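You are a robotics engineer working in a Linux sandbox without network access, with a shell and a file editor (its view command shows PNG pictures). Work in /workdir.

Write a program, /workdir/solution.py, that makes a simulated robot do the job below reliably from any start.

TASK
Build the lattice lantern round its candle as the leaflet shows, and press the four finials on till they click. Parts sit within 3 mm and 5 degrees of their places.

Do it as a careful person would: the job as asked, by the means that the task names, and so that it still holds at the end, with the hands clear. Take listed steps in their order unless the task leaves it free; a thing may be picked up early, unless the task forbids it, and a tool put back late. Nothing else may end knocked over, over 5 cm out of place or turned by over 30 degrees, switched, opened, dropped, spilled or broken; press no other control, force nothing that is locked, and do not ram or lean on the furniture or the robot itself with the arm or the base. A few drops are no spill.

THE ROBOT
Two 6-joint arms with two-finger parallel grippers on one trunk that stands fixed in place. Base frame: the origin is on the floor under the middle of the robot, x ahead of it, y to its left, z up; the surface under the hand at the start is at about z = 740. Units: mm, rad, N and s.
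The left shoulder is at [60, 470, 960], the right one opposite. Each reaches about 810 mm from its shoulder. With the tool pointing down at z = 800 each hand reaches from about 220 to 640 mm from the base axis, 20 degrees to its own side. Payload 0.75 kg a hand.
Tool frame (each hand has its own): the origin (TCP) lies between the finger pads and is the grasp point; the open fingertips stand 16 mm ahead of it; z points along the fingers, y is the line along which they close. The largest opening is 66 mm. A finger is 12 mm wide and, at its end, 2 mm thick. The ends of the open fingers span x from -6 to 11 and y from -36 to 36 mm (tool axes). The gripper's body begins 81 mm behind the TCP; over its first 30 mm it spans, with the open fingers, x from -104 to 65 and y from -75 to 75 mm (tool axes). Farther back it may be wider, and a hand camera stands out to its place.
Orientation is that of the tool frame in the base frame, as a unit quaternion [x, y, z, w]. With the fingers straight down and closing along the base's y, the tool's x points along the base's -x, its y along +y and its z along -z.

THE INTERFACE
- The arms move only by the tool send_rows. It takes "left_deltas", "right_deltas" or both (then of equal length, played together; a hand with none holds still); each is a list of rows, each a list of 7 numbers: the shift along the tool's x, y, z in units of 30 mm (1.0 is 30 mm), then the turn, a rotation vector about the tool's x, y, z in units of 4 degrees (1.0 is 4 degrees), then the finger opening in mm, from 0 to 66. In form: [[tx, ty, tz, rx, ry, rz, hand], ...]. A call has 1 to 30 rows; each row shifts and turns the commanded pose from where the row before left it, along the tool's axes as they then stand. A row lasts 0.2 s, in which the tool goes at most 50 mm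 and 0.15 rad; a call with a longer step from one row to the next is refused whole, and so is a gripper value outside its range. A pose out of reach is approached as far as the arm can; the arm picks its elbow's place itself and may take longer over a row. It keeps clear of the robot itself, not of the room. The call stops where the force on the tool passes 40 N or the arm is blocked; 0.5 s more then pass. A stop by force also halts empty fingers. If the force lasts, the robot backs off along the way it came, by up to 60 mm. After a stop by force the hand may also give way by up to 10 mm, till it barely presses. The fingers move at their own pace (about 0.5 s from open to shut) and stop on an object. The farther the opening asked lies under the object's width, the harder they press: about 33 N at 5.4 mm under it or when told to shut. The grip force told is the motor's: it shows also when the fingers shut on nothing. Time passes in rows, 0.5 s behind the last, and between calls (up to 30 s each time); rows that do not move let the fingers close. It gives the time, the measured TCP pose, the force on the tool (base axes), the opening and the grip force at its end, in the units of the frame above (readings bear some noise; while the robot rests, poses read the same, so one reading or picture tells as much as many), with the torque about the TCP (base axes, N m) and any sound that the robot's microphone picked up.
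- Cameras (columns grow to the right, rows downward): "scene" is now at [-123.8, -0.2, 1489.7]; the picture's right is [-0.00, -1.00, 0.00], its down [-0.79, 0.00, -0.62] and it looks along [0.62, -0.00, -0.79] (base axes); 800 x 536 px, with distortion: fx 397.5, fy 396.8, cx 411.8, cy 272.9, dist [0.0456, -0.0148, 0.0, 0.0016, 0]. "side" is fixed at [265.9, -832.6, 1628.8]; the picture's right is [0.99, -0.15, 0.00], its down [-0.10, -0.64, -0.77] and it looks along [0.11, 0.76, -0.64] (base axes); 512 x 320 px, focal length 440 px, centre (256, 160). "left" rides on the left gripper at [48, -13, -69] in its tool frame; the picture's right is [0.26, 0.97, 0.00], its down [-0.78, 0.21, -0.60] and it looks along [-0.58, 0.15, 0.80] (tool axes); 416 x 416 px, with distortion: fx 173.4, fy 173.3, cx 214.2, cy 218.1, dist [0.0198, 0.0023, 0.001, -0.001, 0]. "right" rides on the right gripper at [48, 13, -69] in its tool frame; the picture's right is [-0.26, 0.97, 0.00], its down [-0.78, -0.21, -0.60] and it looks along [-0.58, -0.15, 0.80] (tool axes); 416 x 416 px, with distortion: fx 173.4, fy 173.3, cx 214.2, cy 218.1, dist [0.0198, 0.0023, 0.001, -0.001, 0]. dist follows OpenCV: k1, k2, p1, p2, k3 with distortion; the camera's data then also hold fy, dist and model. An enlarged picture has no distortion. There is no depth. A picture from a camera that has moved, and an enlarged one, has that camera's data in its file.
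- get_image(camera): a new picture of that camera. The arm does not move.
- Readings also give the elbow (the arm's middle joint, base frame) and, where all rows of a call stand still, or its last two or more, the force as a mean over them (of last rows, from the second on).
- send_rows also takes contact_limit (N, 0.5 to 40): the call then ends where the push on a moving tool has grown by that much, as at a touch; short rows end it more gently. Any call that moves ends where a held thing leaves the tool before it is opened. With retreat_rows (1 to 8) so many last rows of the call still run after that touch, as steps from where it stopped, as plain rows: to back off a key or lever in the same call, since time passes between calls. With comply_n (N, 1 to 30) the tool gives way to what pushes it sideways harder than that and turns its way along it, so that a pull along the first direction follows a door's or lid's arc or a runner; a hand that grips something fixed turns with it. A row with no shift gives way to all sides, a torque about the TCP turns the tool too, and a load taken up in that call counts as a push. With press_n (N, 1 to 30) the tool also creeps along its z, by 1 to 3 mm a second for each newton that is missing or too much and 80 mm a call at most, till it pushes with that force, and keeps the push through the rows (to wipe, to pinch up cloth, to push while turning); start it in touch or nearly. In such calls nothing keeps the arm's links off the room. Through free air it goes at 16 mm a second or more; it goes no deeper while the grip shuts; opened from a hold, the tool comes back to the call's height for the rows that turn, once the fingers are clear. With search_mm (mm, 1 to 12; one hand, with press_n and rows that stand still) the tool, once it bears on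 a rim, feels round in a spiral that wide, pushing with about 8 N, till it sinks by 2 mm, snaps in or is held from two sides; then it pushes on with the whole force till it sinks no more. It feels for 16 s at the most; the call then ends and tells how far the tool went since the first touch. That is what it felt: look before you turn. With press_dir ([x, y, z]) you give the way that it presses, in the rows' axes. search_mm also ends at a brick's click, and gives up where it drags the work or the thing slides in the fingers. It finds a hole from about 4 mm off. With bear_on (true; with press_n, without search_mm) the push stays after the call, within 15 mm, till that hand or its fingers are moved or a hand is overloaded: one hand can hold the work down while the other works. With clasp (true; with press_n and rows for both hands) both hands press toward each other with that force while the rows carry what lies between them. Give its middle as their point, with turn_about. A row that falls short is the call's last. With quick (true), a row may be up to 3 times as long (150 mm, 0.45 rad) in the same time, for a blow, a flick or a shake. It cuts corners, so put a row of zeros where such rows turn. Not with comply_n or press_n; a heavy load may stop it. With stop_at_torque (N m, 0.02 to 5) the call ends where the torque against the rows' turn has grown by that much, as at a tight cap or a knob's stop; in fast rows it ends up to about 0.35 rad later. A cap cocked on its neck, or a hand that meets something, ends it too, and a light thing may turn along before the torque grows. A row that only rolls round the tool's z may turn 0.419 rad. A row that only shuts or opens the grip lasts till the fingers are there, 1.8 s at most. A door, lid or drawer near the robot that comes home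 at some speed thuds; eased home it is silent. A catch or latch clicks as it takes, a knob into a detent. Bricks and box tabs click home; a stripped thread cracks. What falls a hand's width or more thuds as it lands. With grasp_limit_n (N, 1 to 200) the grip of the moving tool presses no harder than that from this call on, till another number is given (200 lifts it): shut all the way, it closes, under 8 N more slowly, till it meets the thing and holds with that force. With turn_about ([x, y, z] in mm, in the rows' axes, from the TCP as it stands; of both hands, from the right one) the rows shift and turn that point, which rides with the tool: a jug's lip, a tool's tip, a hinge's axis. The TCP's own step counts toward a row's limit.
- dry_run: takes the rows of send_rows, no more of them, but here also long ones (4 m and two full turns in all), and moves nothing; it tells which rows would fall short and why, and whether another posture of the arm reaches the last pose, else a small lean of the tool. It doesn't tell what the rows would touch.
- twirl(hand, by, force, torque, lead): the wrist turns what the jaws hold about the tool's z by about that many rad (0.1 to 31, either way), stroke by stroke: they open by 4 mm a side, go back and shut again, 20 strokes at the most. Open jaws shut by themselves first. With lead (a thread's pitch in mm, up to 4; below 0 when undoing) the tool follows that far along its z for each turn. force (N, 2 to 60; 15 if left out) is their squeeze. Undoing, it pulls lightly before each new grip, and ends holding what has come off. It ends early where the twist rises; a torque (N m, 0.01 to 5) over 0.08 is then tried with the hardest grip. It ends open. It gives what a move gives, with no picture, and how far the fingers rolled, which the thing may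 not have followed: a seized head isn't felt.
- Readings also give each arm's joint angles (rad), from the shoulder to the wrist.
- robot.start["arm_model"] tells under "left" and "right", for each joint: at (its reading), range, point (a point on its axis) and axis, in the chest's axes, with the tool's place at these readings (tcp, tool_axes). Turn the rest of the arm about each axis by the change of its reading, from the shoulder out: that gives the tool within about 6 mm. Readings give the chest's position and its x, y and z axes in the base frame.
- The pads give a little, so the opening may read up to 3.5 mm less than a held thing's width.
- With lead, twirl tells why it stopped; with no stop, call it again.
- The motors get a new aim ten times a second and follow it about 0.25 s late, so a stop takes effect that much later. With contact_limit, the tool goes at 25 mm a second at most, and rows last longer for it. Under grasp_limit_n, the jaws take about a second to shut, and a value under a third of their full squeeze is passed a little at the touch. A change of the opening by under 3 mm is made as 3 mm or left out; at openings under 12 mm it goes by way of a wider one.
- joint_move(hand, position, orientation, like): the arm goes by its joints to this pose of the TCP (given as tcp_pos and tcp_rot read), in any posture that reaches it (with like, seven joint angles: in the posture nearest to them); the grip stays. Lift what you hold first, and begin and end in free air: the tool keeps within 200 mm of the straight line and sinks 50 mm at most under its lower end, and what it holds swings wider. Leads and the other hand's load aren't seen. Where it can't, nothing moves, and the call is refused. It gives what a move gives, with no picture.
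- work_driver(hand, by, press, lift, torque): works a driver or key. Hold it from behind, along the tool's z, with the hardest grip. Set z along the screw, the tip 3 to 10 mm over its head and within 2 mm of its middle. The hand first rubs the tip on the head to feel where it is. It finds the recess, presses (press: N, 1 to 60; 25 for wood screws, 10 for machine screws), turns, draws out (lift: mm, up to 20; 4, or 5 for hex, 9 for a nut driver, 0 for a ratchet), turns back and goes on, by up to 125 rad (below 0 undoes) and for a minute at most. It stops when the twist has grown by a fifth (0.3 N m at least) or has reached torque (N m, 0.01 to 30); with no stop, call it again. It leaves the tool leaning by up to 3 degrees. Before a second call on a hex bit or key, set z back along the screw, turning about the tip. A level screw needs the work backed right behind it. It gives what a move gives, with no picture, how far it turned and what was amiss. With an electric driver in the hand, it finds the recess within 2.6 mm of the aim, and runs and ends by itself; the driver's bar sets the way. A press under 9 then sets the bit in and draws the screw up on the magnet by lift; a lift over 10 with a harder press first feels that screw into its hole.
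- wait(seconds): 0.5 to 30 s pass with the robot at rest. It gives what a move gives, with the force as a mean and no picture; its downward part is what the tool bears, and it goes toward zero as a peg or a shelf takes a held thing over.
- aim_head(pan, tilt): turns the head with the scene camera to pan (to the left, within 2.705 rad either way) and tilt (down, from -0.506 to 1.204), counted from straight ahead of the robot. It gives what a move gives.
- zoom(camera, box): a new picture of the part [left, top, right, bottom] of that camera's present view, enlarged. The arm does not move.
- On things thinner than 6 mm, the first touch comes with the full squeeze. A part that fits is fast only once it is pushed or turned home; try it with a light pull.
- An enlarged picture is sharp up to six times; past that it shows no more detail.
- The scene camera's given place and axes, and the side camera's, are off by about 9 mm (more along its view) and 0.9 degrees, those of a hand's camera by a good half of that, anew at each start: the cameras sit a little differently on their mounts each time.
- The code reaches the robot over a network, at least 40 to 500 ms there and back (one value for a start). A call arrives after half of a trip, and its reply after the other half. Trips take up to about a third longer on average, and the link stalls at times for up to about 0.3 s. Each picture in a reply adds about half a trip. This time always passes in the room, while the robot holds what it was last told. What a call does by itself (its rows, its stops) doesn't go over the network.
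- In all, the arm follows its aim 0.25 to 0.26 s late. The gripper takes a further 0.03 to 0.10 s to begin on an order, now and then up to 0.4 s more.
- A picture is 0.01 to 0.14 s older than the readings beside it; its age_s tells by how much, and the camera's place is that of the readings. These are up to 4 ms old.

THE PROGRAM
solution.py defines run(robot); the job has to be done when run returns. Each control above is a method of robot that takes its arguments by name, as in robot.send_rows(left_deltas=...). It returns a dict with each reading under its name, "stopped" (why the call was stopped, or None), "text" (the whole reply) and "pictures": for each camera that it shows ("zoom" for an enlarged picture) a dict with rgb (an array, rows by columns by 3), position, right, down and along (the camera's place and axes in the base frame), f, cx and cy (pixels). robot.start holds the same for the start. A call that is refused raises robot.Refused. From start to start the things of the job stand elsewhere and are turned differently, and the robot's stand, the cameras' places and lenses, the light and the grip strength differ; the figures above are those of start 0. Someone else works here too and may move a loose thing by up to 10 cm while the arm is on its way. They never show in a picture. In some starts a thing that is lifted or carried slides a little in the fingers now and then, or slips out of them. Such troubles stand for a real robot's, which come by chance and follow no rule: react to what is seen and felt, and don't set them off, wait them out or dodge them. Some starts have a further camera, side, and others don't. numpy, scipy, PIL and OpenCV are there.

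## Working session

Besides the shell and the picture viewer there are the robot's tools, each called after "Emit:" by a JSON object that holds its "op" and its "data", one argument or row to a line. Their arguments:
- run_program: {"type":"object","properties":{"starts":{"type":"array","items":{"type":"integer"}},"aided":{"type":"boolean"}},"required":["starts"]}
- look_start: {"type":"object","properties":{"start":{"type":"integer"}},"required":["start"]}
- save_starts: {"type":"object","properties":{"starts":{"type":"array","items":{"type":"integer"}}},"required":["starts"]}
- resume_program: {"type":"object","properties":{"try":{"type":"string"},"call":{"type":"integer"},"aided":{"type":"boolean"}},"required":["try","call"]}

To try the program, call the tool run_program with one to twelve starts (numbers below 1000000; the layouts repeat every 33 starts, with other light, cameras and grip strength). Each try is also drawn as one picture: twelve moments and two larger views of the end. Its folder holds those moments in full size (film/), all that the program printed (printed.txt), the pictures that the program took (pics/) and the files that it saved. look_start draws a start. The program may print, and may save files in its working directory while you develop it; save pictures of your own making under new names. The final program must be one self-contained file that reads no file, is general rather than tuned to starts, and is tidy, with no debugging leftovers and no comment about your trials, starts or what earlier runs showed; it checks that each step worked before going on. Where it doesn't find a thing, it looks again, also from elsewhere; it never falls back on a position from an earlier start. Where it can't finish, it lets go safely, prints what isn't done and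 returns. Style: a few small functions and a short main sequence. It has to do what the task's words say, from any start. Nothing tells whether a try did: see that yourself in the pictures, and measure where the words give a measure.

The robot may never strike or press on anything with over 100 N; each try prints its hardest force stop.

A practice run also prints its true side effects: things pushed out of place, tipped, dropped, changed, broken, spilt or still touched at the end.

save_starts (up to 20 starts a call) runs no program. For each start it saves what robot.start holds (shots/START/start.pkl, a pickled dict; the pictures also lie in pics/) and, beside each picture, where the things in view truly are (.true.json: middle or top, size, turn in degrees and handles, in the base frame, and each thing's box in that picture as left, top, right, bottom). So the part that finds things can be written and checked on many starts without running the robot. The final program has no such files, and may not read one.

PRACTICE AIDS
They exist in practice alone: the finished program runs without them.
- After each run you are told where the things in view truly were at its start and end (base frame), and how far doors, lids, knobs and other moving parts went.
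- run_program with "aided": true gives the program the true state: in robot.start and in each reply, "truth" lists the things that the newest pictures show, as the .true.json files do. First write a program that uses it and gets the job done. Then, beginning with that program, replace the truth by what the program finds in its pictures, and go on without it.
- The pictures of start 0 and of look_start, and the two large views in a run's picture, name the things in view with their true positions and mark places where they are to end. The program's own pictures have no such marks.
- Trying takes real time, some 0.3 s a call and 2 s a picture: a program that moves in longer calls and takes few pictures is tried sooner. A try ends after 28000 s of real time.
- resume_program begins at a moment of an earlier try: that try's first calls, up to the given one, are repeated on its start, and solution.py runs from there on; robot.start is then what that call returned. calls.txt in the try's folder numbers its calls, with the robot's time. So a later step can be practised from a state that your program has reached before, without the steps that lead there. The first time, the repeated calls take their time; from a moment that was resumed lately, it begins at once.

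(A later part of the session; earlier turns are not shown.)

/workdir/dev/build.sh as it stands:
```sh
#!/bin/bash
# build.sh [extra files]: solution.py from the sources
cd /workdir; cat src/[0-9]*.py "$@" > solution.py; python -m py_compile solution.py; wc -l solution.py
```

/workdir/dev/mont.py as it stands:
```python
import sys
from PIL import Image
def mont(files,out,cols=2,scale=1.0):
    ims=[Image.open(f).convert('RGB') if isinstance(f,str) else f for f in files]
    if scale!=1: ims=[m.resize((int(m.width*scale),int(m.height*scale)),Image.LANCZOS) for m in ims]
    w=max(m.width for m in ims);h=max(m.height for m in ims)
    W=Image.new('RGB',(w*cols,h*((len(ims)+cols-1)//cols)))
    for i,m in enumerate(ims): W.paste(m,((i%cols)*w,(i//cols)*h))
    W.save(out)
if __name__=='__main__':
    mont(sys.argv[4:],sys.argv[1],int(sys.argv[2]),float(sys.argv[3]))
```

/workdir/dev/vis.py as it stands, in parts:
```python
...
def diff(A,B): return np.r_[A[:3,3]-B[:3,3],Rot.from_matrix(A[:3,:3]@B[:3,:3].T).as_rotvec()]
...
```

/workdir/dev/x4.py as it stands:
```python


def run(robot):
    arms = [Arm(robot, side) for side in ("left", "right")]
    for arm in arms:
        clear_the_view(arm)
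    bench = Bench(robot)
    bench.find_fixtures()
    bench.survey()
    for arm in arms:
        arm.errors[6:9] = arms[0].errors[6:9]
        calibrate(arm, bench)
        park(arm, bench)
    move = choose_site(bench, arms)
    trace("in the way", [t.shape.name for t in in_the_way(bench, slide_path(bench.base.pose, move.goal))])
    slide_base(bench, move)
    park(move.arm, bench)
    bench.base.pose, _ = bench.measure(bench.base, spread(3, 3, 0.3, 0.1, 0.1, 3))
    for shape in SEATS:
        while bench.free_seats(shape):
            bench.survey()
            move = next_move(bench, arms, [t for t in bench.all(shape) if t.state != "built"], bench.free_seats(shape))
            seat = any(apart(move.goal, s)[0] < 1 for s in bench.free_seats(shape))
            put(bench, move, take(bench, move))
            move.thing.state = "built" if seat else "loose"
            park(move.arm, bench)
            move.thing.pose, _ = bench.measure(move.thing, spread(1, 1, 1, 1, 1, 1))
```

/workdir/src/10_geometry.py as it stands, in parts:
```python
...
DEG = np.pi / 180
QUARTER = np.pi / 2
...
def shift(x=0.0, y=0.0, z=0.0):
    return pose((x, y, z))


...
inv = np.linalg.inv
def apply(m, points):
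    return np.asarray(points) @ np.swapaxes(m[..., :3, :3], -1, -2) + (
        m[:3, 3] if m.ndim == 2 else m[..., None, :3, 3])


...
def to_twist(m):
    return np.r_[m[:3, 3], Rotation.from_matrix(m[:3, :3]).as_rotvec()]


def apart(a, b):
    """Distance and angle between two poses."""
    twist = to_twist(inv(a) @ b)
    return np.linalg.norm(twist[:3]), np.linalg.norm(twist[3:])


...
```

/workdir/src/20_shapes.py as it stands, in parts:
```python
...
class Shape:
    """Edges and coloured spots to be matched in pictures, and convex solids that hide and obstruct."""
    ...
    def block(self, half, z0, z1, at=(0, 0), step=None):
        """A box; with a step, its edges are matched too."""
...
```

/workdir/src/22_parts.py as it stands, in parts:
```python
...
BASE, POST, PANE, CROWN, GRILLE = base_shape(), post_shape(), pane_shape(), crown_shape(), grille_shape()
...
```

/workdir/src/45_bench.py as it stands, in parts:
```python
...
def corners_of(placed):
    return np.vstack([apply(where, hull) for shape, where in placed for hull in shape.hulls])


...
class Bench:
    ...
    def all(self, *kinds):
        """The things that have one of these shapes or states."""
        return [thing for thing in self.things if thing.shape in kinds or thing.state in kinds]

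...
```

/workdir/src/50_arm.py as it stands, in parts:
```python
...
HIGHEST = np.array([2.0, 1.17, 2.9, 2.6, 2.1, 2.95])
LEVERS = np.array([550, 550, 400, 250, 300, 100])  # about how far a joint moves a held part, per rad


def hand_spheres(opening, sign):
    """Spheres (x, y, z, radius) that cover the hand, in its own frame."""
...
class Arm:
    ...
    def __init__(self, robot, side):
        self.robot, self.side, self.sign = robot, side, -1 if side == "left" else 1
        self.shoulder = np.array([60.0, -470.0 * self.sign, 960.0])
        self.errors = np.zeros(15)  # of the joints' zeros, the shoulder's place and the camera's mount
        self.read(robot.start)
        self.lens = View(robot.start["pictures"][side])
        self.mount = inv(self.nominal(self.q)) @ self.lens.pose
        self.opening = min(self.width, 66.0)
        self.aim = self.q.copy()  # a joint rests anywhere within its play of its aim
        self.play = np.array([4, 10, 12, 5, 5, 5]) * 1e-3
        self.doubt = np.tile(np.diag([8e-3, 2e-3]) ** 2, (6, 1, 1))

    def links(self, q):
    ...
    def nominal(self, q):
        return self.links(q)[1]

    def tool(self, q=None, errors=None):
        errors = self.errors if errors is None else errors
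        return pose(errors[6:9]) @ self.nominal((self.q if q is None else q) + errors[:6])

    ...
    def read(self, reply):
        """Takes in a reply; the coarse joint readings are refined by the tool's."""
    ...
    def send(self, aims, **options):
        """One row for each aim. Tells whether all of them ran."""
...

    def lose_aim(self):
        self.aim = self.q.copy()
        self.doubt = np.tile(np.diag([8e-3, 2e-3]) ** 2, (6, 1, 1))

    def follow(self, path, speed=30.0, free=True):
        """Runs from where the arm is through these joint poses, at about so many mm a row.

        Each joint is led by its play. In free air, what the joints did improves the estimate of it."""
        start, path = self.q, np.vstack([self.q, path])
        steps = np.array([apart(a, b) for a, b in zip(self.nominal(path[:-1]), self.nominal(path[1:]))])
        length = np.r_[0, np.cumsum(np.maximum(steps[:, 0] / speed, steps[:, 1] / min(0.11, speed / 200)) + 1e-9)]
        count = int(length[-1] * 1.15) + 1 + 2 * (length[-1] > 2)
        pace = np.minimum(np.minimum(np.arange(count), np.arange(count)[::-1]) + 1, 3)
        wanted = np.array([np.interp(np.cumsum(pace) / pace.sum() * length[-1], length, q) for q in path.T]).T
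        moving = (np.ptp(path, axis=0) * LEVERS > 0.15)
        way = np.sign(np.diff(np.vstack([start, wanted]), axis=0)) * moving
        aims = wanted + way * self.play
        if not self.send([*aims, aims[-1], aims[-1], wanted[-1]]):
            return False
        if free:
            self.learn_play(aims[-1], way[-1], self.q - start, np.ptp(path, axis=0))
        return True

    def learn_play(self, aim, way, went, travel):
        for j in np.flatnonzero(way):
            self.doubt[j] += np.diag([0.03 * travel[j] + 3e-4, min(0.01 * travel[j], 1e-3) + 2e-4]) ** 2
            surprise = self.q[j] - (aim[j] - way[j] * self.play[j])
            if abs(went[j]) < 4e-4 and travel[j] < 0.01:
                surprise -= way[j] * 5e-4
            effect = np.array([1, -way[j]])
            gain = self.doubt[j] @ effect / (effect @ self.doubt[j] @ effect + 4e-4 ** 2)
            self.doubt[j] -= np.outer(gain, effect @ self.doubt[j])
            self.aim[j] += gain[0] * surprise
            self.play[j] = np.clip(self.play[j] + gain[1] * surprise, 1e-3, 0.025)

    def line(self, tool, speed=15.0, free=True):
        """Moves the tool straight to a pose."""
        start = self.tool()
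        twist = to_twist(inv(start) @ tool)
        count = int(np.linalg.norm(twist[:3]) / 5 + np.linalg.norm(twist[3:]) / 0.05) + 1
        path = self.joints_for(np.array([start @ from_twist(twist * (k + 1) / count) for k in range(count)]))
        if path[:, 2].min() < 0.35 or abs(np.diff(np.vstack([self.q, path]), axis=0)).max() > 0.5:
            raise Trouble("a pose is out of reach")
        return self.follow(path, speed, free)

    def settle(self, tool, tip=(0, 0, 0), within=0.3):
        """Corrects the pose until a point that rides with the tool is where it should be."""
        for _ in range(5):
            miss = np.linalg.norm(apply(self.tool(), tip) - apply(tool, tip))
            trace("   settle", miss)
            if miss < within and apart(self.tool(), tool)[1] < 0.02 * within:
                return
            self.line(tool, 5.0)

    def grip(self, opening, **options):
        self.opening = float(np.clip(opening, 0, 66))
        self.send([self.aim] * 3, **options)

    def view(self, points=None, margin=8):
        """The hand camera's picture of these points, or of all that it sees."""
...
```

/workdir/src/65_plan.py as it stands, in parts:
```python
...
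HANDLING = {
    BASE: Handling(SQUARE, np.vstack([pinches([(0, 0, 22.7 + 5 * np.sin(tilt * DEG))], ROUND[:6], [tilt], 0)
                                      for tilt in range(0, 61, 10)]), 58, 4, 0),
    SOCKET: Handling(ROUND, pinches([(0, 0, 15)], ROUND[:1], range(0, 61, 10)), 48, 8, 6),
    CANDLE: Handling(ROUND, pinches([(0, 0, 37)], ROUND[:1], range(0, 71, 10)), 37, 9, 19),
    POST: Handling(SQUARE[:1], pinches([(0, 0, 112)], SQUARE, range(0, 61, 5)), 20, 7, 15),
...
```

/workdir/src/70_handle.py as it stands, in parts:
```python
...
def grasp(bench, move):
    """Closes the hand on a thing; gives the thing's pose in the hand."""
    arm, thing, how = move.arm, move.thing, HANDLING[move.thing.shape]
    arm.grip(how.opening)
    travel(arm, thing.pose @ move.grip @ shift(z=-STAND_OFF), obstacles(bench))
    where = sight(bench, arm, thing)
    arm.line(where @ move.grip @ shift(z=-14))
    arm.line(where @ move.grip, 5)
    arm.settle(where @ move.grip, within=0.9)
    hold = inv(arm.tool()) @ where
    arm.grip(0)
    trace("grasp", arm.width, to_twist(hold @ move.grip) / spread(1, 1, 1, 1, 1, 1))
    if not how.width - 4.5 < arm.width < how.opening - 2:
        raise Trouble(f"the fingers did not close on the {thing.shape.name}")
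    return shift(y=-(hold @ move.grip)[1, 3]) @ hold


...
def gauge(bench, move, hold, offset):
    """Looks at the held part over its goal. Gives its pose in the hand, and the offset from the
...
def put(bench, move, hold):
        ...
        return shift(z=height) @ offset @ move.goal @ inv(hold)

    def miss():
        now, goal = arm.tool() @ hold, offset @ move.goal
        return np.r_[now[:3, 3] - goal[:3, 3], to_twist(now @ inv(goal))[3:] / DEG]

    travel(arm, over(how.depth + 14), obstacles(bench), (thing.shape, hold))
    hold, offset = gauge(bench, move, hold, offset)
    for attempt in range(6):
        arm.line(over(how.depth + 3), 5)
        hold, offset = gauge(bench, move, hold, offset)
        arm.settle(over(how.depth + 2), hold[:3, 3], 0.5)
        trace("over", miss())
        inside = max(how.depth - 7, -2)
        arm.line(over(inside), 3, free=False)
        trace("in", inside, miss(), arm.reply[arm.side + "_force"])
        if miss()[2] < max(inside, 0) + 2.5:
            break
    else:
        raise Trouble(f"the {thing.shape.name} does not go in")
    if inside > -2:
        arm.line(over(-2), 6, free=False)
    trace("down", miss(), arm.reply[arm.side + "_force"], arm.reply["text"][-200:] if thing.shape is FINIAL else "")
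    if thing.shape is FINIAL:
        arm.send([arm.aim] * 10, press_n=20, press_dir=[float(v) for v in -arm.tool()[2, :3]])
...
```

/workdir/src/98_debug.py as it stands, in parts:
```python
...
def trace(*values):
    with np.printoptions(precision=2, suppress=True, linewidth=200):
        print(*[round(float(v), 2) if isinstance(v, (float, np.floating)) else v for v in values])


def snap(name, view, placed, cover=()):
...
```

View /workdir/pics/a.png

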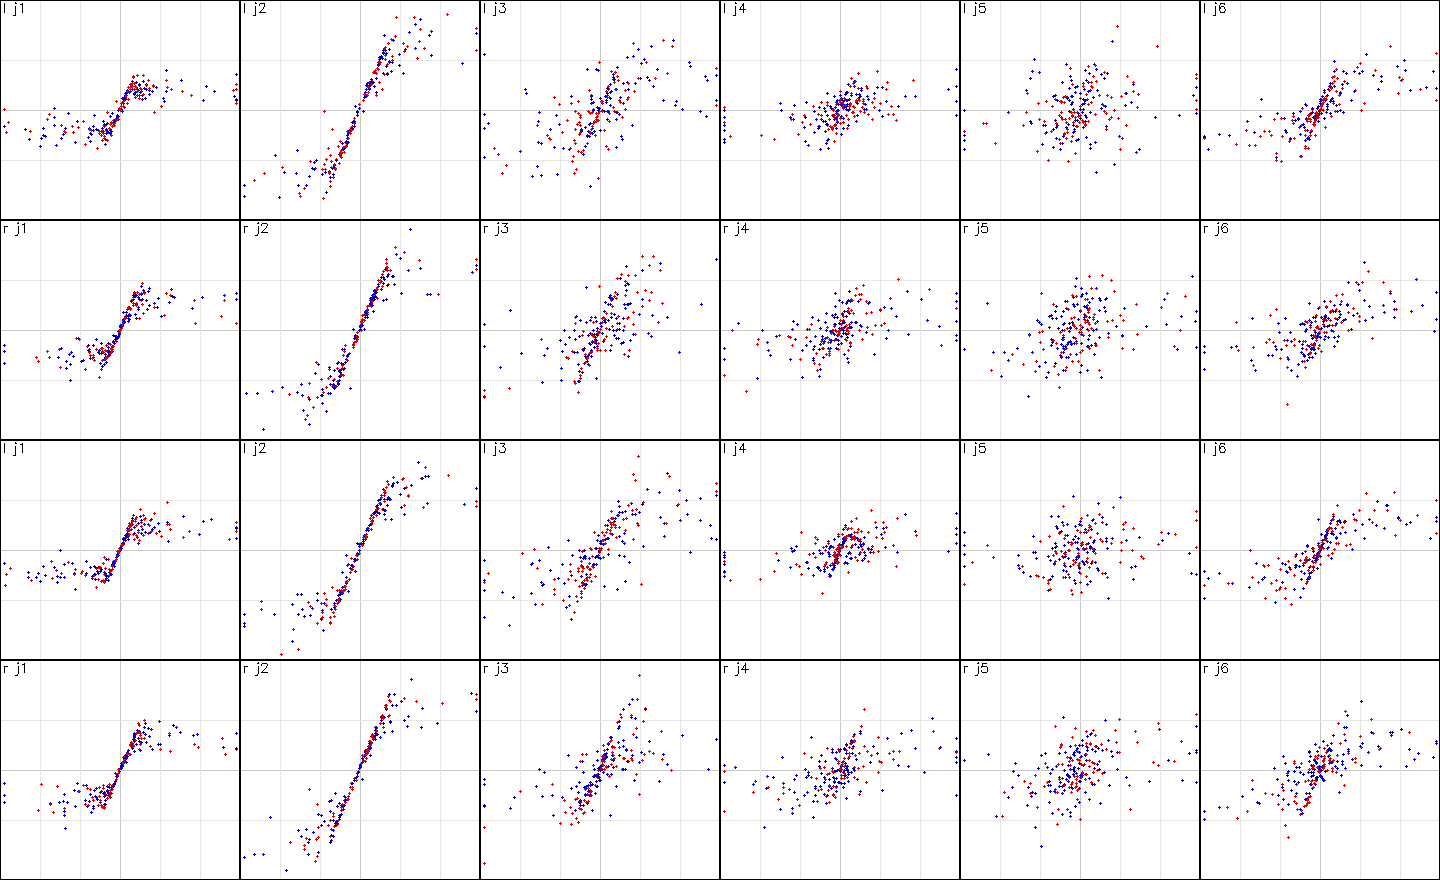

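```bash
cd /workdir; python - <<'E'
p='/workdir/src/50_arm.py';s=open(p).read()
s=s.replace('''LEVERS = np.array([550, 550, 400, 250, 300, 100])  # about how far a joint moves a held part, per rad
''','''LEVERS = np.array([550, 550, 400, 250, 300, 100])  # about how far a joint moves a held part, per rad
PLAY = np.array([5, 13, 6.5, 3, 2, 5]) * 1e-3  # about how far friction leaves a joint behind its aim
SCATTER = np.array([1, 2, 4, 2.3, 4, 2.3]) * 1e-3  # how closely a joint comes to rest there
''')
s=s.replace('''        self.aim = self.q.copy()  # a joint rests anywhere within its play of its aim
        self.play = np.array([4, 10, 12, 5, 5, 5]) * 1e-3
        self.doubt = np.tile(np.diag([8e-3, 2e-3]) ** 2, (6, 1, 1))
''','''        self.play = PLAY.copy()
        self.lose_aim()
''')
a=s.index('    def lose_aim');b=s.index('    def line(')
s=s[:a]+'''    def lose_aim(self):
        self.aim = self.q.copy()
        self.doubt = np.array([np.diag([8e-3, 0.2 * play]) ** 2 for play in PLAY])

    def follow(self, path, speed=30.0, free=True):
        """Runs smoothly from where the arm is through these joint poses, at up to so many mm a row.

        Each joint is led by its play. In free air, what the joints did improves the estimate of it."""
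        path = np.vstack([self.q, path])
        steps = np.array([apart(a, b) for a, b in zip(self.nominal(path[:-1]), self.nominal(path[1:]))])
        length = np.r_[0, np.cumsum(np.maximum(steps[:, 0] / speed, steps[:, 1] / min(0.11, speed / 200)) + 1e-9)]
        calls = int(length[-1] / 17) + 1
        rows = int(length[-1] * 1.57 / calls) + 4 if calls == 1 else 30
        eased = (np.arange(calls)[:, None] + np.sin(np.arange(1, rows + 1) / rows * QUARTER) ** 2).ravel() / calls
        wanted = np.array([np.interp(eased * length[-1], length, q) for q in path.T]).T
        travel = np.ptp(path, axis=0)
        ways = np.sign(np.diff(np.vstack([path[0], wanted]), axis=0)) * np.minimum(travel / SCATTER, 1)
        leads = itertools.accumulate(ways * self.play, lambda a, b: 0.4 * a + 0.6 * b, initial=self.aim - self.q)
        if not self.send(wanted + list(leads)[1:]):
            return False
        if free:
            self.learn_play(ways[-1], travel)
        return True

    def learn_play(self, way, travel):
        """A Kalman filter on each moved joint's aim and play."""
        for j in np.flatnonzero((abs(way) == 1) | (PLAY < 1.7 * SCATTER)):
            self.doubt[j] += np.diag([0.02 * travel[j] + 4e-4, 0.01 * PLAY[j]]) ** 2
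            surprise, effect = self.q[j] - self.aim[j] + way[j] * self.play[j], np.array([1, -way[j]])
            gain = self.doubt[j] @ effect / (effect @ self.doubt[j] @ effect + SCATTER[j] ** 2)
            self.doubt[j] -= np.outer(gain, effect @ self.doubt[j])
            self.aim[j] += gain[0] * surprise
            self.play[j] = np.clip(self.play[j] + gain[1] * surprise, 0.3 * PLAY[j], 2.5 * PLAY[j])

'''+s[b:]
a=s.index('    def settle');b=s.index('    def grip(')
s=s[:a]+'''    def settle(self, tool, tip=(0, 0, 0), within=(0.8, 0.8, 1.5)):
        """Corrects the pose until a point that rides with the tool is where it should be."""
        for _ in range(6):
            miss = apply(self.tool(), tip) - apply(tool, tip)
            trace("   settle", miss)
            if (abs(miss) < within).all():
                return
            self.line(tool, 5.0)

'''+s[b:]
open(p,'w').write(s)
p='/workdir/src/70_handle.py';s=open(p).read()
s=s.replace("arm.settle(where @ move.grip, within=0.9)","arm.settle(where @ move.grip)").replace("hold[:3, 3], 0.5)","hold[:3, 3], (0.6, 0.6, 2))").replace("how.depth + 2)","how.depth + 3)")
s=s.replace("    for attempt in range(6):\n","    if thing.shape is POST:\n        return peck_test(bench, move, hold, offset)\n    for attempt in range(6):\n")
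s=s.replace("inside = max(how.depth - 7, -2)","inside = max(how.depth - 6, -2)").replace("miss()[2] < max(inside, 0) + 2.5","miss()[2] < how.depth - 2.2")
open(p,'w').write(s)
E
cat > dev/x7.py <<'E'


def peck_test(bench, move, hold, offset):
    import pickle
    arm, how, rng, log = move.arm, HANDLING[POST], np.random.default_rng(0), []
    def over(h, d=(0, 0)): return shift(z=h) @ offset @ move.goal @ shift(*d) @ inv(hold)
    def miss():
        m = inv(offset @ move.goal) @ arm.tool() @ hold
        return np.r_[apply(m, (0, 0, -15)), to_twist(m)[3:] / DEG]
    tip = apply(arm.tool() @ hold, corners_of([(Shape().block(10, -15, 5), np.eye(4))]))
    snap("tip", bench.view(tip), []); snap("tip", arm.view(tip), [])
    for k in range(48):
        arm.line(over(24), 5)
        if k % 4 == 0 or k >= 40: hold, offset = gauge(bench, move, hold, offset)
        d = rng.uniform(-1, 1, 2) * (0 if k < 14 else 1.8 if k < 40 else 2.5)
        arm.line(over(18.5, d), 3); a = miss(); arm.settle(over(18.5, d), apply(hold, (0, 0, -15)), (0.7, 0.7, 2)); b = miss()
        if k < 40:
            arm.line(over(9, d), 2, free=False)
        else:
            arm.send([arm.aim] * 3, press_n=6, search_mm=4, press_dir=[float(v) for v in -arm.tool()[2, :3]])
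            print("SEARCH", arm.reply["t"], arm.reply["stopped"], arm.reply["text"].split("head pan")[-1][-300:], arm.reply["text"][:150]); arm.lose_aim()
        c = miss(); log.append((k, d, a, b, c)); trace("peck", k, d, a[:3], b[:3], c, arm.reply[arm.side + "_force"])
        arm.line(over(20, d), 4, free=False)
    pickle.dump(log, open("log.pkl", "wb"))
    raise SystemExit
E
sed -i 's/^def run(robot):/def run(robot):\n    try:\n        work(robot)\n    except (SystemExit, Trouble) as e:\n        print("END", e)\n\n\ndef work(robot):/' dev/x4.py
dev/build.sh dev/x7.py dev/x4.py
```

```text
1304 solution.py
```

Emit:
{"op": "run_program", "data": {
  "starts": [15]
}}

```text
start 15: the program ran to its end; ended at 1135 s after 487 calls; force stops 0; side effects: lantern post0 is still touched; picture: runs/019_start15/film.png
truly, at the start (base frame, mm): lantern base middle [553.0, -3.0, 754.0], turned 156.0 degrees; brass candle socket middle [367.0, -125.0, 751.0], turned -159.0 degrees; battery candle middle [367.0, 124.0, 774.0], turned -52.0 degrees; grooved post middle [441.0, 145.0, 830.0], turned -90.0 degrees; grooved post middle [497.0, 145.0, 830.0], turned -90.0 degrees; grooved post middle [553.0, 145.0, 830.0], turned -90.0 degrees; grooved post middle [609.0, 145.0, 830.0], turned -90.0 degrees; lattice pane middle [444.0, -180.0, 810.0], turned -90.0 degrees; lattice pane middle [498.0, -180.0, 810.0], turned -90.0 degrees; lattice pane middle [552.0, -180.0, 810.0], turned -90.0 degrees; lattice pane middle [606.0, -180.0, 810.0], turned -90.0 degrees; crown frame middle [620.0, 253.0, 754.0], turned -3.0 degrees; lattice grille middle [373.0, 255.0, 757.0], turned -83.0 degrees; finial middle [416.0, -281.0, 749.0], turned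 144.0 degrees; finial middle [413.0, -330.0, 749.0], turned -32.0 degrees; finial middle [492.0, -294.0, 749.0], turned 94.0 degrees
truly, at the end (base frame, mm): lantern base middle [378.0, 25.0, 754.0], turned -165.0 degrees; brass candle socket middle [378.0, 26.0, 773.0], turned -115.0 degrees; battery candle middle [379.0, 25.0, 800.0], turned -157.0 degrees; grooved post middle [442.0, -11.0, 843.0], turned 104.0 degrees; grooved post middle [497.0, 145.0, 830.0], turned -90.0 degrees; grooved post middle [553.0, 145.0, 830.0], turned -90.0 degrees; grooved post middle [609.0, 145.0, 830.0], turned -90.0 degrees; lattice pane middle [444.0, -180.0, 810.0], turned -90.0 degrees; lattice pane middle [498.0, -180.0, 810.0], turned -90.0 degrees; lattice pane middle [552.0, -181.0, 810.0], turned -90.0 degrees; lattice pane middle [606.0, -180.0, 810.0], turned -90.0 degrees; crown frame middle [620.0, 253.0, 754.0], turned -3.0 degrees; lattice grille middle [373.0, 255.0, 757.0], turned -83.0 degrees; finial middle [416.0, -281.0, 749.0], turned 144.0 degrees; finial middle [413.0, -330.0, 749.0], turned -32.0 degrees; finial middle [492.0, -294.0, 749.0], turned 94.0 degrees
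4.63  -1.79  -1.42   2.93   0.18] [3.1, -3.0, 6.5]
   lantern 0.96 [ 0.21 -0.07  0.18  0.01  0.03 -0.03]
   in hand 0.62 [-0.41  0.01 -0.28 -0.14 -1.88 -0.  ]
      [s034]
   settle [-2.03  3.44 -6.11]
   settle [-2.14 -0.37 -1.77]
   settle [ 0.75  1.21 -2.36]
   settle [-2.39  0.72 -2.72]
   settle [-1.85  0.27 -0.44]
   settle [ 0.45  0.25 -0.07]
SEARCH 1025.9 None , tilt: [0.0, 0.901] t: 1025.9
left_tcp_pos: [451.1, -14.6, 888.7]
left_tcp_rot: [0.611, 0.73, -0.181, 0.246]
left_force: [2.2, -2.6, 8.8]
left_mean force: [-0.19, 0.15, 6
peck 44 [-1.93  1.15] [ 1.94  2.34 -2.63] [-1.7   0.63  3.43] [-11.27  -4.24  -3.87  -0.97   1.8    0.83] [2.2, -2.6, 8.8]
   lantern 0.94 [-0.08 -0.07  0.03  0.02  0.01 -0.  ]
   in hand 0.64 [-0.39  0.01 -0.62  0.39 -1.   -0.06]
      [s035]
   settle [-0.97  1.1  -4.18]
   settle [-4.03  1.69 -3.35]
   settle [-0.99 -0.54 -1.79]
   settle [ 0.36 -1.13  1.1 ]
   settle [-2.14  2.24 -6.57]
   settle [-0.88  0.04 -1.29]
SEARCH 1060.4 None , tilt: [0.0, 0.901] t: 1060.4
left_tcp_pos: [448.5, -9.5, 886.5]
left_tcp_rot: [0.617, 0.729, -0.177, 0.238]
left_force: [-2.7, 3.1, 6.7]
left_mean force: [-0.11, 0.37, 6
peck 45 [2.14 2.34] [ 3.5   3.02 -0.69] [3.01 3.96 2.37] [-5.38 -2.24 -5.55 -0.68  1.77  0.  ] [-2.7, 3.1, 6.7]
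   lantern 0.97 [-0.07 -0.14 -0.03  0.01  0.    0.04]
   in hand 0.65 [-0.19  0.07 -0.17  0.31 -0.77 -0.11]
      [s036]
   settle [-0.43  1.23 -8.71]
   settle [-3.7   0.97 -8.34]
   settle [-3.27 -0.9  -6.18]
   settle [-1.49  1.64 -3.48]
   settle [-1.77  1.63 -2.28]
   settle [-1.56  0.82 -1.68]
SEARCH 1095.8 None , tilt: [0.0, 0.901] t: 1095.8
left_tcp_pos: [449.9, -15.5, 884.9]
left_tcp_rot: [0.622, 0.726, -0.17, 0.24]
left_force: [1.1, -1.6, 7.8]
left_mean force: [0.01, -0.02, 6.
peck 46 [-2.43  1.82] [-1.08  1.95 -5.21] [-2.87  1.54  2.88] [-12.94  -3.65  -6.68  -1.28   2.37  -0.51] [1.1, -1.6, 7.8]
   lantern 0.97 [ 0.28  0.12 -0.02  0.02 -0.02 -0.08]
   in hand 0.65 [-0.23 -0.01 -0.38  0.2  -0.81  0.02]
      [s037]
   settle [-1.4   3.28 -4.6 ]
   settle [-2.12 -0.06 -1.85]
   settle [-0.94 -1.07 -1.1 ]
   settle [-0.81  1.44 -2.78]
   settle [-2.14  2.05 -3.2 ]
   settle [ 0.79 -0.81  0.5 ]
SEARCH 1131.4 None , tilt: [0.0, 0.901] t: 1131.4
left_tcp_pos: [448.0, -9.4, 869.1]
left_tcp_rot: [0.614, 0.737, -0.165, 0.23]
left_force: [0.1, -0.5, 9.0]
left_mean force: [0.26, 0.03, 6.1
peck 47 [2.41 2.29] [ 5.99  2.89 -1.11] [3.07 2.34 2.96] [ -5.26  -1.25 -22.29  -0.43   1.85   0.78] [0.1, -0.5, 9.0]
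END
```

```bash
cd /workdir; grep "^plan\|^over\|^in \|^down" runs/019_start15/printed.txt | cut -c1-100; grep "^peck\|in hand" runs/019_start15/printed.txt | tail -68 | sed 's/  */ /g; s/\[ /[/g' | cut -c1-130; ls runs/019_start15/*tip*; cd dev; python mont.py /workdir/pics/a.png 3 0.9 ../runs/019_start15/*tip*.jpg
```

```text
in the way ['candle']
plan socket 0.83 0 0 0.83 right 20.0
over [-0.15 -0.36  8.72 -0.06 -0.06  0.06]
in 0 [ 1.29  1.7   5.81  0.52 -0.44  0.33] [-2.3, -2.1, 3.1]
over [ 0.21  0.13 10.18  0.07 -0.05 -0.13]
in 0 [ 1.16  0.92  5.    0.29 -0.38 -0.17] [-2.0, -0.7, 5.7]
over [-0.   -0.4   9.98 -0.11 -0.03  0.04]
in 0 [ 0.47 -0.73  0.26 -0.17 -0.15  0.08] [-0.2, -1.9, 0.1]
down [ 0.33 -0.53  0.07 -0.05  0.02 -0.04] [-2.1, -5.2, 1.4] 
plan candle 0.01 0 0 0.01 left 10.0
over [ 0.05 -0.35 22.35 -0.08  0.18  0.16]
in 13 [ 0.03  0.71 12.63  0.02  0.09  0.1 ] [-0.7, -0.1, 1.7]
down [ 0.5   0.04  1.47 -0.18 -0.18 -0.08] [-1.1, 0.1, 3.9] 
plan post 1.71 0 0 0.82 left 20.0
 in hand 0.79 [-0. 0.04 0.37 -0.04 -0.15 0.36]
 in hand 0.74 [-0.01 -0.05 -0.03 0.09 0.09 0.2 ]
 in hand 0.76 [0.03 0.02 0.05 0.15 0.04 0.19]
peck 0 [0. -0.] [-0.34 -0.22 2.8 ] [-0.34 -0.22 2.8 ] [-3.56 -1.47 0.48 -0.27 0.62 -0.03] [3.7, -3.6, 4.9]
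peck 1 [-0. -0.] [0.6 -0.27 0.73] [0.01 -0.41 2.97] [-1.41 -0.06 -4.43 -0.01 0.05 -0.3 ] [0.1, 0.2, 1.0]
peck 2 [0. 0.] [0.9 -0.18 3.66] [0.69 -0.01 3.93] [-1.99 -0.21 -3.8 -0.18 0.31 -0.22] [-0.3, -0.9, 1.2]
peck 3 [0. 0.] [-1.85 1.92 1.22] [-0.04 -0.43 2.24] [-1.33 0.04 -4.23 -0.11 0.33 0.04] [0.3, -1.0, 1.1]
 in hand 0.74 [-0.09 0. 0. -0.2 -0.42 0.09]
peck 4 [0. 0.] [-0.4 -0.77 6.14] [-0.1 0.06 4.02] [-0.58 -0.33 -4.38 -0.16 0.24 -0.16] [-0.5, -0.1, 0.9]
peck 5 [0. -0.] [0.32 -0.76 4.81] [0.32 -0.76 4.81] [-1.73 -0.96 -0.52 -0.25 0.37 -0.06] [0.1, 0.6, 5.1]
peck 6 [0. -0.] [0.27 -0.16 4.77] [0.27 -0.16 4.77] [-0.88 -0.35 -4.57 -0.29 0.26 -0.27] [0.6, -0.6, 0.2]
peck 7 [0. -0.] [-1.5 -0.12 3.66] [0.79 0.06 4.08] [-1.15 -0.72 -0.45 -0.11 0.32 0.04] [-2.3, 3.0, 3.4]
 in hand 0.72 [0.11 -0.03 -0.08 0.22 0.72 -0.01]
peck 8 [0. 0.] [0.13 0.86 2.59] [0.14 0.46 3.2 ] [-3.56 -1.35 0.51 -0.26 0.73 -0.07] [1.6, -2.0, 7.2]
peck 9 [-0. -0.] [0.32 -0.44 5.07] [0.32 -0.44 5.07] [-1.85 -1.2 0.03 -0.28 0.44 0.22] [-1.3, 1.6, 5.1]
peck 10 [-0. -0.] [0.24 -1.46 0.85] [-0.44 -0.45 3.98] [-0.89 -0.58 -3.06 -0.24 0.31 -0.08] [1.3, -0.6, 1.1]
peck 11 [0. 0.] [-0.01 -0.86 4.9 ] [0.01 -0.43 4.99] [-2.84 -2.12 0.42 -0.5 0.68 -0.18] [0.7, -0.6, 4.6]
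 in hand 0.75 [-0.04 -0.03 -0.11 0.13 0.18 -0.06]
peck 12 [0. -0.] [-1.52 -0.57 7.63] [-0.31 0.07 3.9 ] [-2.74 -1.29 -0.21 -0.32 0.59 -0.22] [-1.2, 0.8, 6.3]
peck 13 [0. 0.] [-0.15 0.99 3.49] [-3.29 -2.15 6.91] [-4.07 -1.5 0.63 -0.26 0.85 -0.13] [-0.9, 0.6, 4.9]
peck 14 [0.67 0.54] [0.12 -0.56 5.33] [0.72 0.08 3.4 ] [-1.61 -0.72 0.49 -0.19 0.56 -0.18] [2.2, -2.1, 6.3]
peck 15 [0.68 -0.4 ] [-0.28 -1.64 6.02] [1.2 -0.08 5.47] [-1.92 -2.02 0.53 -0.37 0.51 -0.2 ] [-1.0, 0.4, 4.4]
 in hand 0.74 [0.18 0. -0.16 0.2 1.91 -0.01]
peck 16 [-1.31 0.8 ] [-0.51 1.3 3.99] [-0.51 1.3 3.99] [-3.05 -0.11 -2.58 -0.05 0.32 -0.05] [0.2, -0.5, 0.7]
peck 17 [0.09 -0.68] [1.26 -0.33 1.28] [-0.27 -1.11 4.78] [-3.17 -3.15 0.69 -0.46 0.73 0.1 ] [1.2, -0.3, 6.1]
peck 18 [-0.05 1.4 ] [0.13 1.39 3.03] [0.13 1.39 3.03] [-4.66 0.17 0.52 -0.44 1. 0.08] [2.6, -3.1, 8.3]
peck 19 [1.56 -0.51] [1.15 -0.38 5.7 ] [1.19 -0.71 4.68] [-1.97 -0.87 0.49 -0.11 0.69 0.02] [-0.3, 0.0, 4.1]
 in hand 0.67 [-0.11 -0.11 -0.18 0.2 2.18 0.59]
peck 20 [0.26 -0.64] [0.94 -0.4 3.26] [0.94 -0.4 3.26] [-3.96 -0.56 0.85 0.02 0.71 -0.02] [1.8, -1.0, 6.0]
peck 21 [0.34 -0.58] [-0.82 0.53 2.81] [0.02 -0.26 4.21] [-2.44 -0.62 1.02 0.04 0.59 0.02] [-1.0, 0.8, 4.4]
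peck 22 [-0.39 1.4 ] [-0.87 0.76 5.59] [-0.43 1.52 4.7 ] [-5.48 1.39 0.69 0.06 0.88 0.04] [0.9, -2.1, 5.5]
peck 23 [-0.98 0.44] [-1.91 0.58 5.22] [-1.38 0.18 2.88] [-3.47 -0.5 0.86 -0.12 0.6 -0.23] [-0.7, 1.7, 4.4]
 in hand 0.66 [0.11 -0.1 -0.15 -0.12 2.86 0.45]
peck 24 [-1.5 1.2] [-2.52 1.22 4.41] [-1.41 0.54 3.98] [-4.69 1.14 0.81 -0.08 0.75 -0.12] [-1.2, -0.2, 6.0]
peck 25 [1.03 -0.94] [1.57 -1.8 4.01] [-0.12 -2.25 4.59] [-2.69 -2.52 1.16 -0.21 0.84 0.34] [-2.7, 2.9, 4.5]
peck 26 [1.36 -1.59] [-0.9 -2.13 6.21] [0.92 -0.89 4.68] [-3.45 -3.08 1.38 -0.29 1.07 0.05] [0.1, -1.0, 8.2]
peck 27 [-0.59 -1.26] [-1.39 -2.24 6.58] [-1.01 -1.82 3.5 ] [-5.83 -1.85 1.06 -0.1 1.02 0.22] [-0.7, -0.1, 5.6]
 in hand 0.6 [0.1 0.03 0.18 0.28 2.43 -0. ]
peck 28 [-0.18 1.07] [-0.4 1.42 3.12] [-0.4 1.42 3.12] [-4. -0.63 0.48 -0.13 0.6 0.18] [0.4, -0.9, 6.3]
peck 29 [-0.97 -1.61] [-2.78 -1.25 3.82] [-0.6 -1.25 2.68] [-2.46 -0.9 0.79 0.04 0.31 -0.18] [-2.3, 1.1, 5.2]
peck 30 [-0.34 -1.09] [1.39 0.13 1.97] [-0.44 -0.8 3.76] [-2.15 -0.65 0.7 0.02 0.52 -0.04] [-3.9, 3.2, 4.9]
peck 31 [-1.47 0.29] [-1.08 1.25 3.16] [-1.27 0.04 4.68] [-5.45 -0.03 0.74 -0.04 0.8 0.06] [-2.8, 2.6, 6.0]
 in hand 0.56 [0.06 0.02 0.1 0.13 2.49 0.03]
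peck 32 [-0.72 0.62] [-1.02 0.97 4. ] [-1.02 0.97 4. ] [-3.93 -1.76 0.53 -0.21 0.82 0.41] [-0.2, -0.5, 5.5]
peck 33 [-1.08 1.59] [-1.18 1.76 4.27] [-1.18 1.76 4.27] [-3.71 0.59 0.61 -0.12 0.6 -0.19] [-1.6, 1.3, 6.2]
peck 34 [-0.49 -1.42] [-0.17 -2.15 3.73] [-0.17 -2.15 3.73] [-2.69 -2.86 0.89 -0.18 0.53 0.25] [-3.3, 2.4, 5.6]
peck 35 [0.46 1.54] [0.66 1.85 2.93] [0.66 1.85 2.93] [-2.75 0.79 0.66 -0.04 0.56 0.12] [-0.7, -0.2, 5.6]
 in hand 0.55 [0.09 0.03 0.08 0.08 2.74 -0.02]
peck 36 [-0.21 1.64] [0.74 1.52 3.36] [-0.4 2.19 3.8 ] [-3.66 0.7 0.66 -0.18 0.67 0.15] [-0.1, -0.9, 7.0]
peck 37 [-0. -0.27] [0.75 -0.69 1.5 ] [0.51 -0.16 2.04] [-2.62 -2.78 0.79 -0.28 0.54 0.3 ] [-0.2, 0.7, 5.3]
peck 38 [0.43 1.78] [1.15 1.05 3.53] [1.08 1.54 3.33] [-1.79 1.55 0.72 -0.05 0.38 0.26] [-2.8, 3.5, 4.6]
peck 39 [1.62 -0.14] [1.01 -0.41 4.42] [1.01 -0.41 4.42] [-0.22 -1.12 0.66 -0.11 0.42 0.21] [-1.0, 0.1, 4.2]
 in hand 0.57 [-0.09 -0.01 -0.15 -0.05 2.92 -0.06]
peck 40 [1.29 -0.01] [1.47 0.16 4.66] [1.47 0.16 4.66] [-9.57 -6.21 -0.49 -1.36 2.44 0.35] [0.3, 0.0, 7.4]
 in hand 0.75 [-0.94 -0.01 -0.55 -0.87 -0.27 0.32]
peck 41 [0.15 1.43] [1.14 1.73 0.19] [2.25 1.76 0.76] [-6.87 -2.54 -14.69 -0.75 2.49 0.16] [0.8, 0.4, -0.7]
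 in hand 0.78 [-0.32 0.01 -0.25 0.07 -0.13 -0.17]
peck 42 [-0.43 1.17] [1.71 0.9 0.3 ] [-0.37 1.63 3.42] [-6.59 -2.8 -1.21 -1.08 1.3 -0.33] [1.7, -1.0, 7.7]
 in hand 0.67 [-1.01 0.06 -0.8 -0.34 -1.21 -0.07]
peck 43 [1.06 2.16] [1.52 5.42 -0.11] [1.35 1.57 2.04] [-11.91 -4.63 -1.79 -1.42 2.93 0.18] [3.1, -3.0, 6.5]
 in hand 0.62 [-0.41 0.01 -0.28 -0.14 -1.88 -0. ]
peck 44 [-1.93 1.15] [1.94 2.34 -2.63] [-1.7 0.63 3.43] [-11.27 -4.24 -3.87 -0.97 1.8 0.83] [2.2, -2.6, 8.8]
 in hand 0.64 [-0.39 0.01 -0.62 0.39 -1. -0.06]
peck 45 [2.14 2.34] [3.5 3.02 -0.69] [3.01 3.96 2.37] [-5.38 -2.24 -5.55 -0.68 1.77 0. ] [-2.7, 3.1, 6.7]
 in hand 0.65 [-0.19 0.07 -0.17 0.31 -0.77 -0.11]
peck 46 [-2.43 1.82] [-1.08 1.95 -5.21] [-2.87 1.54 2.88] [-12.94 -3.65 -6.68 -1.28 2.37 -0.51] [1.1, -1.6, 7.8]
 in hand 0.65 [-0.23 -0.01 -0.38 0.2 -0.81 0.02]
peck 47 [2.41 2.29] [5.99 2.89 -1.11] [3.07 2.34 2.96] [-5.26 -1.25 -22.29 -0.43 1.85 0.78] [0.1, -0.5, 9.0]
runs/019_start15/s018_tip.jpg
runs/019_start15/s019_tip.jpg
```

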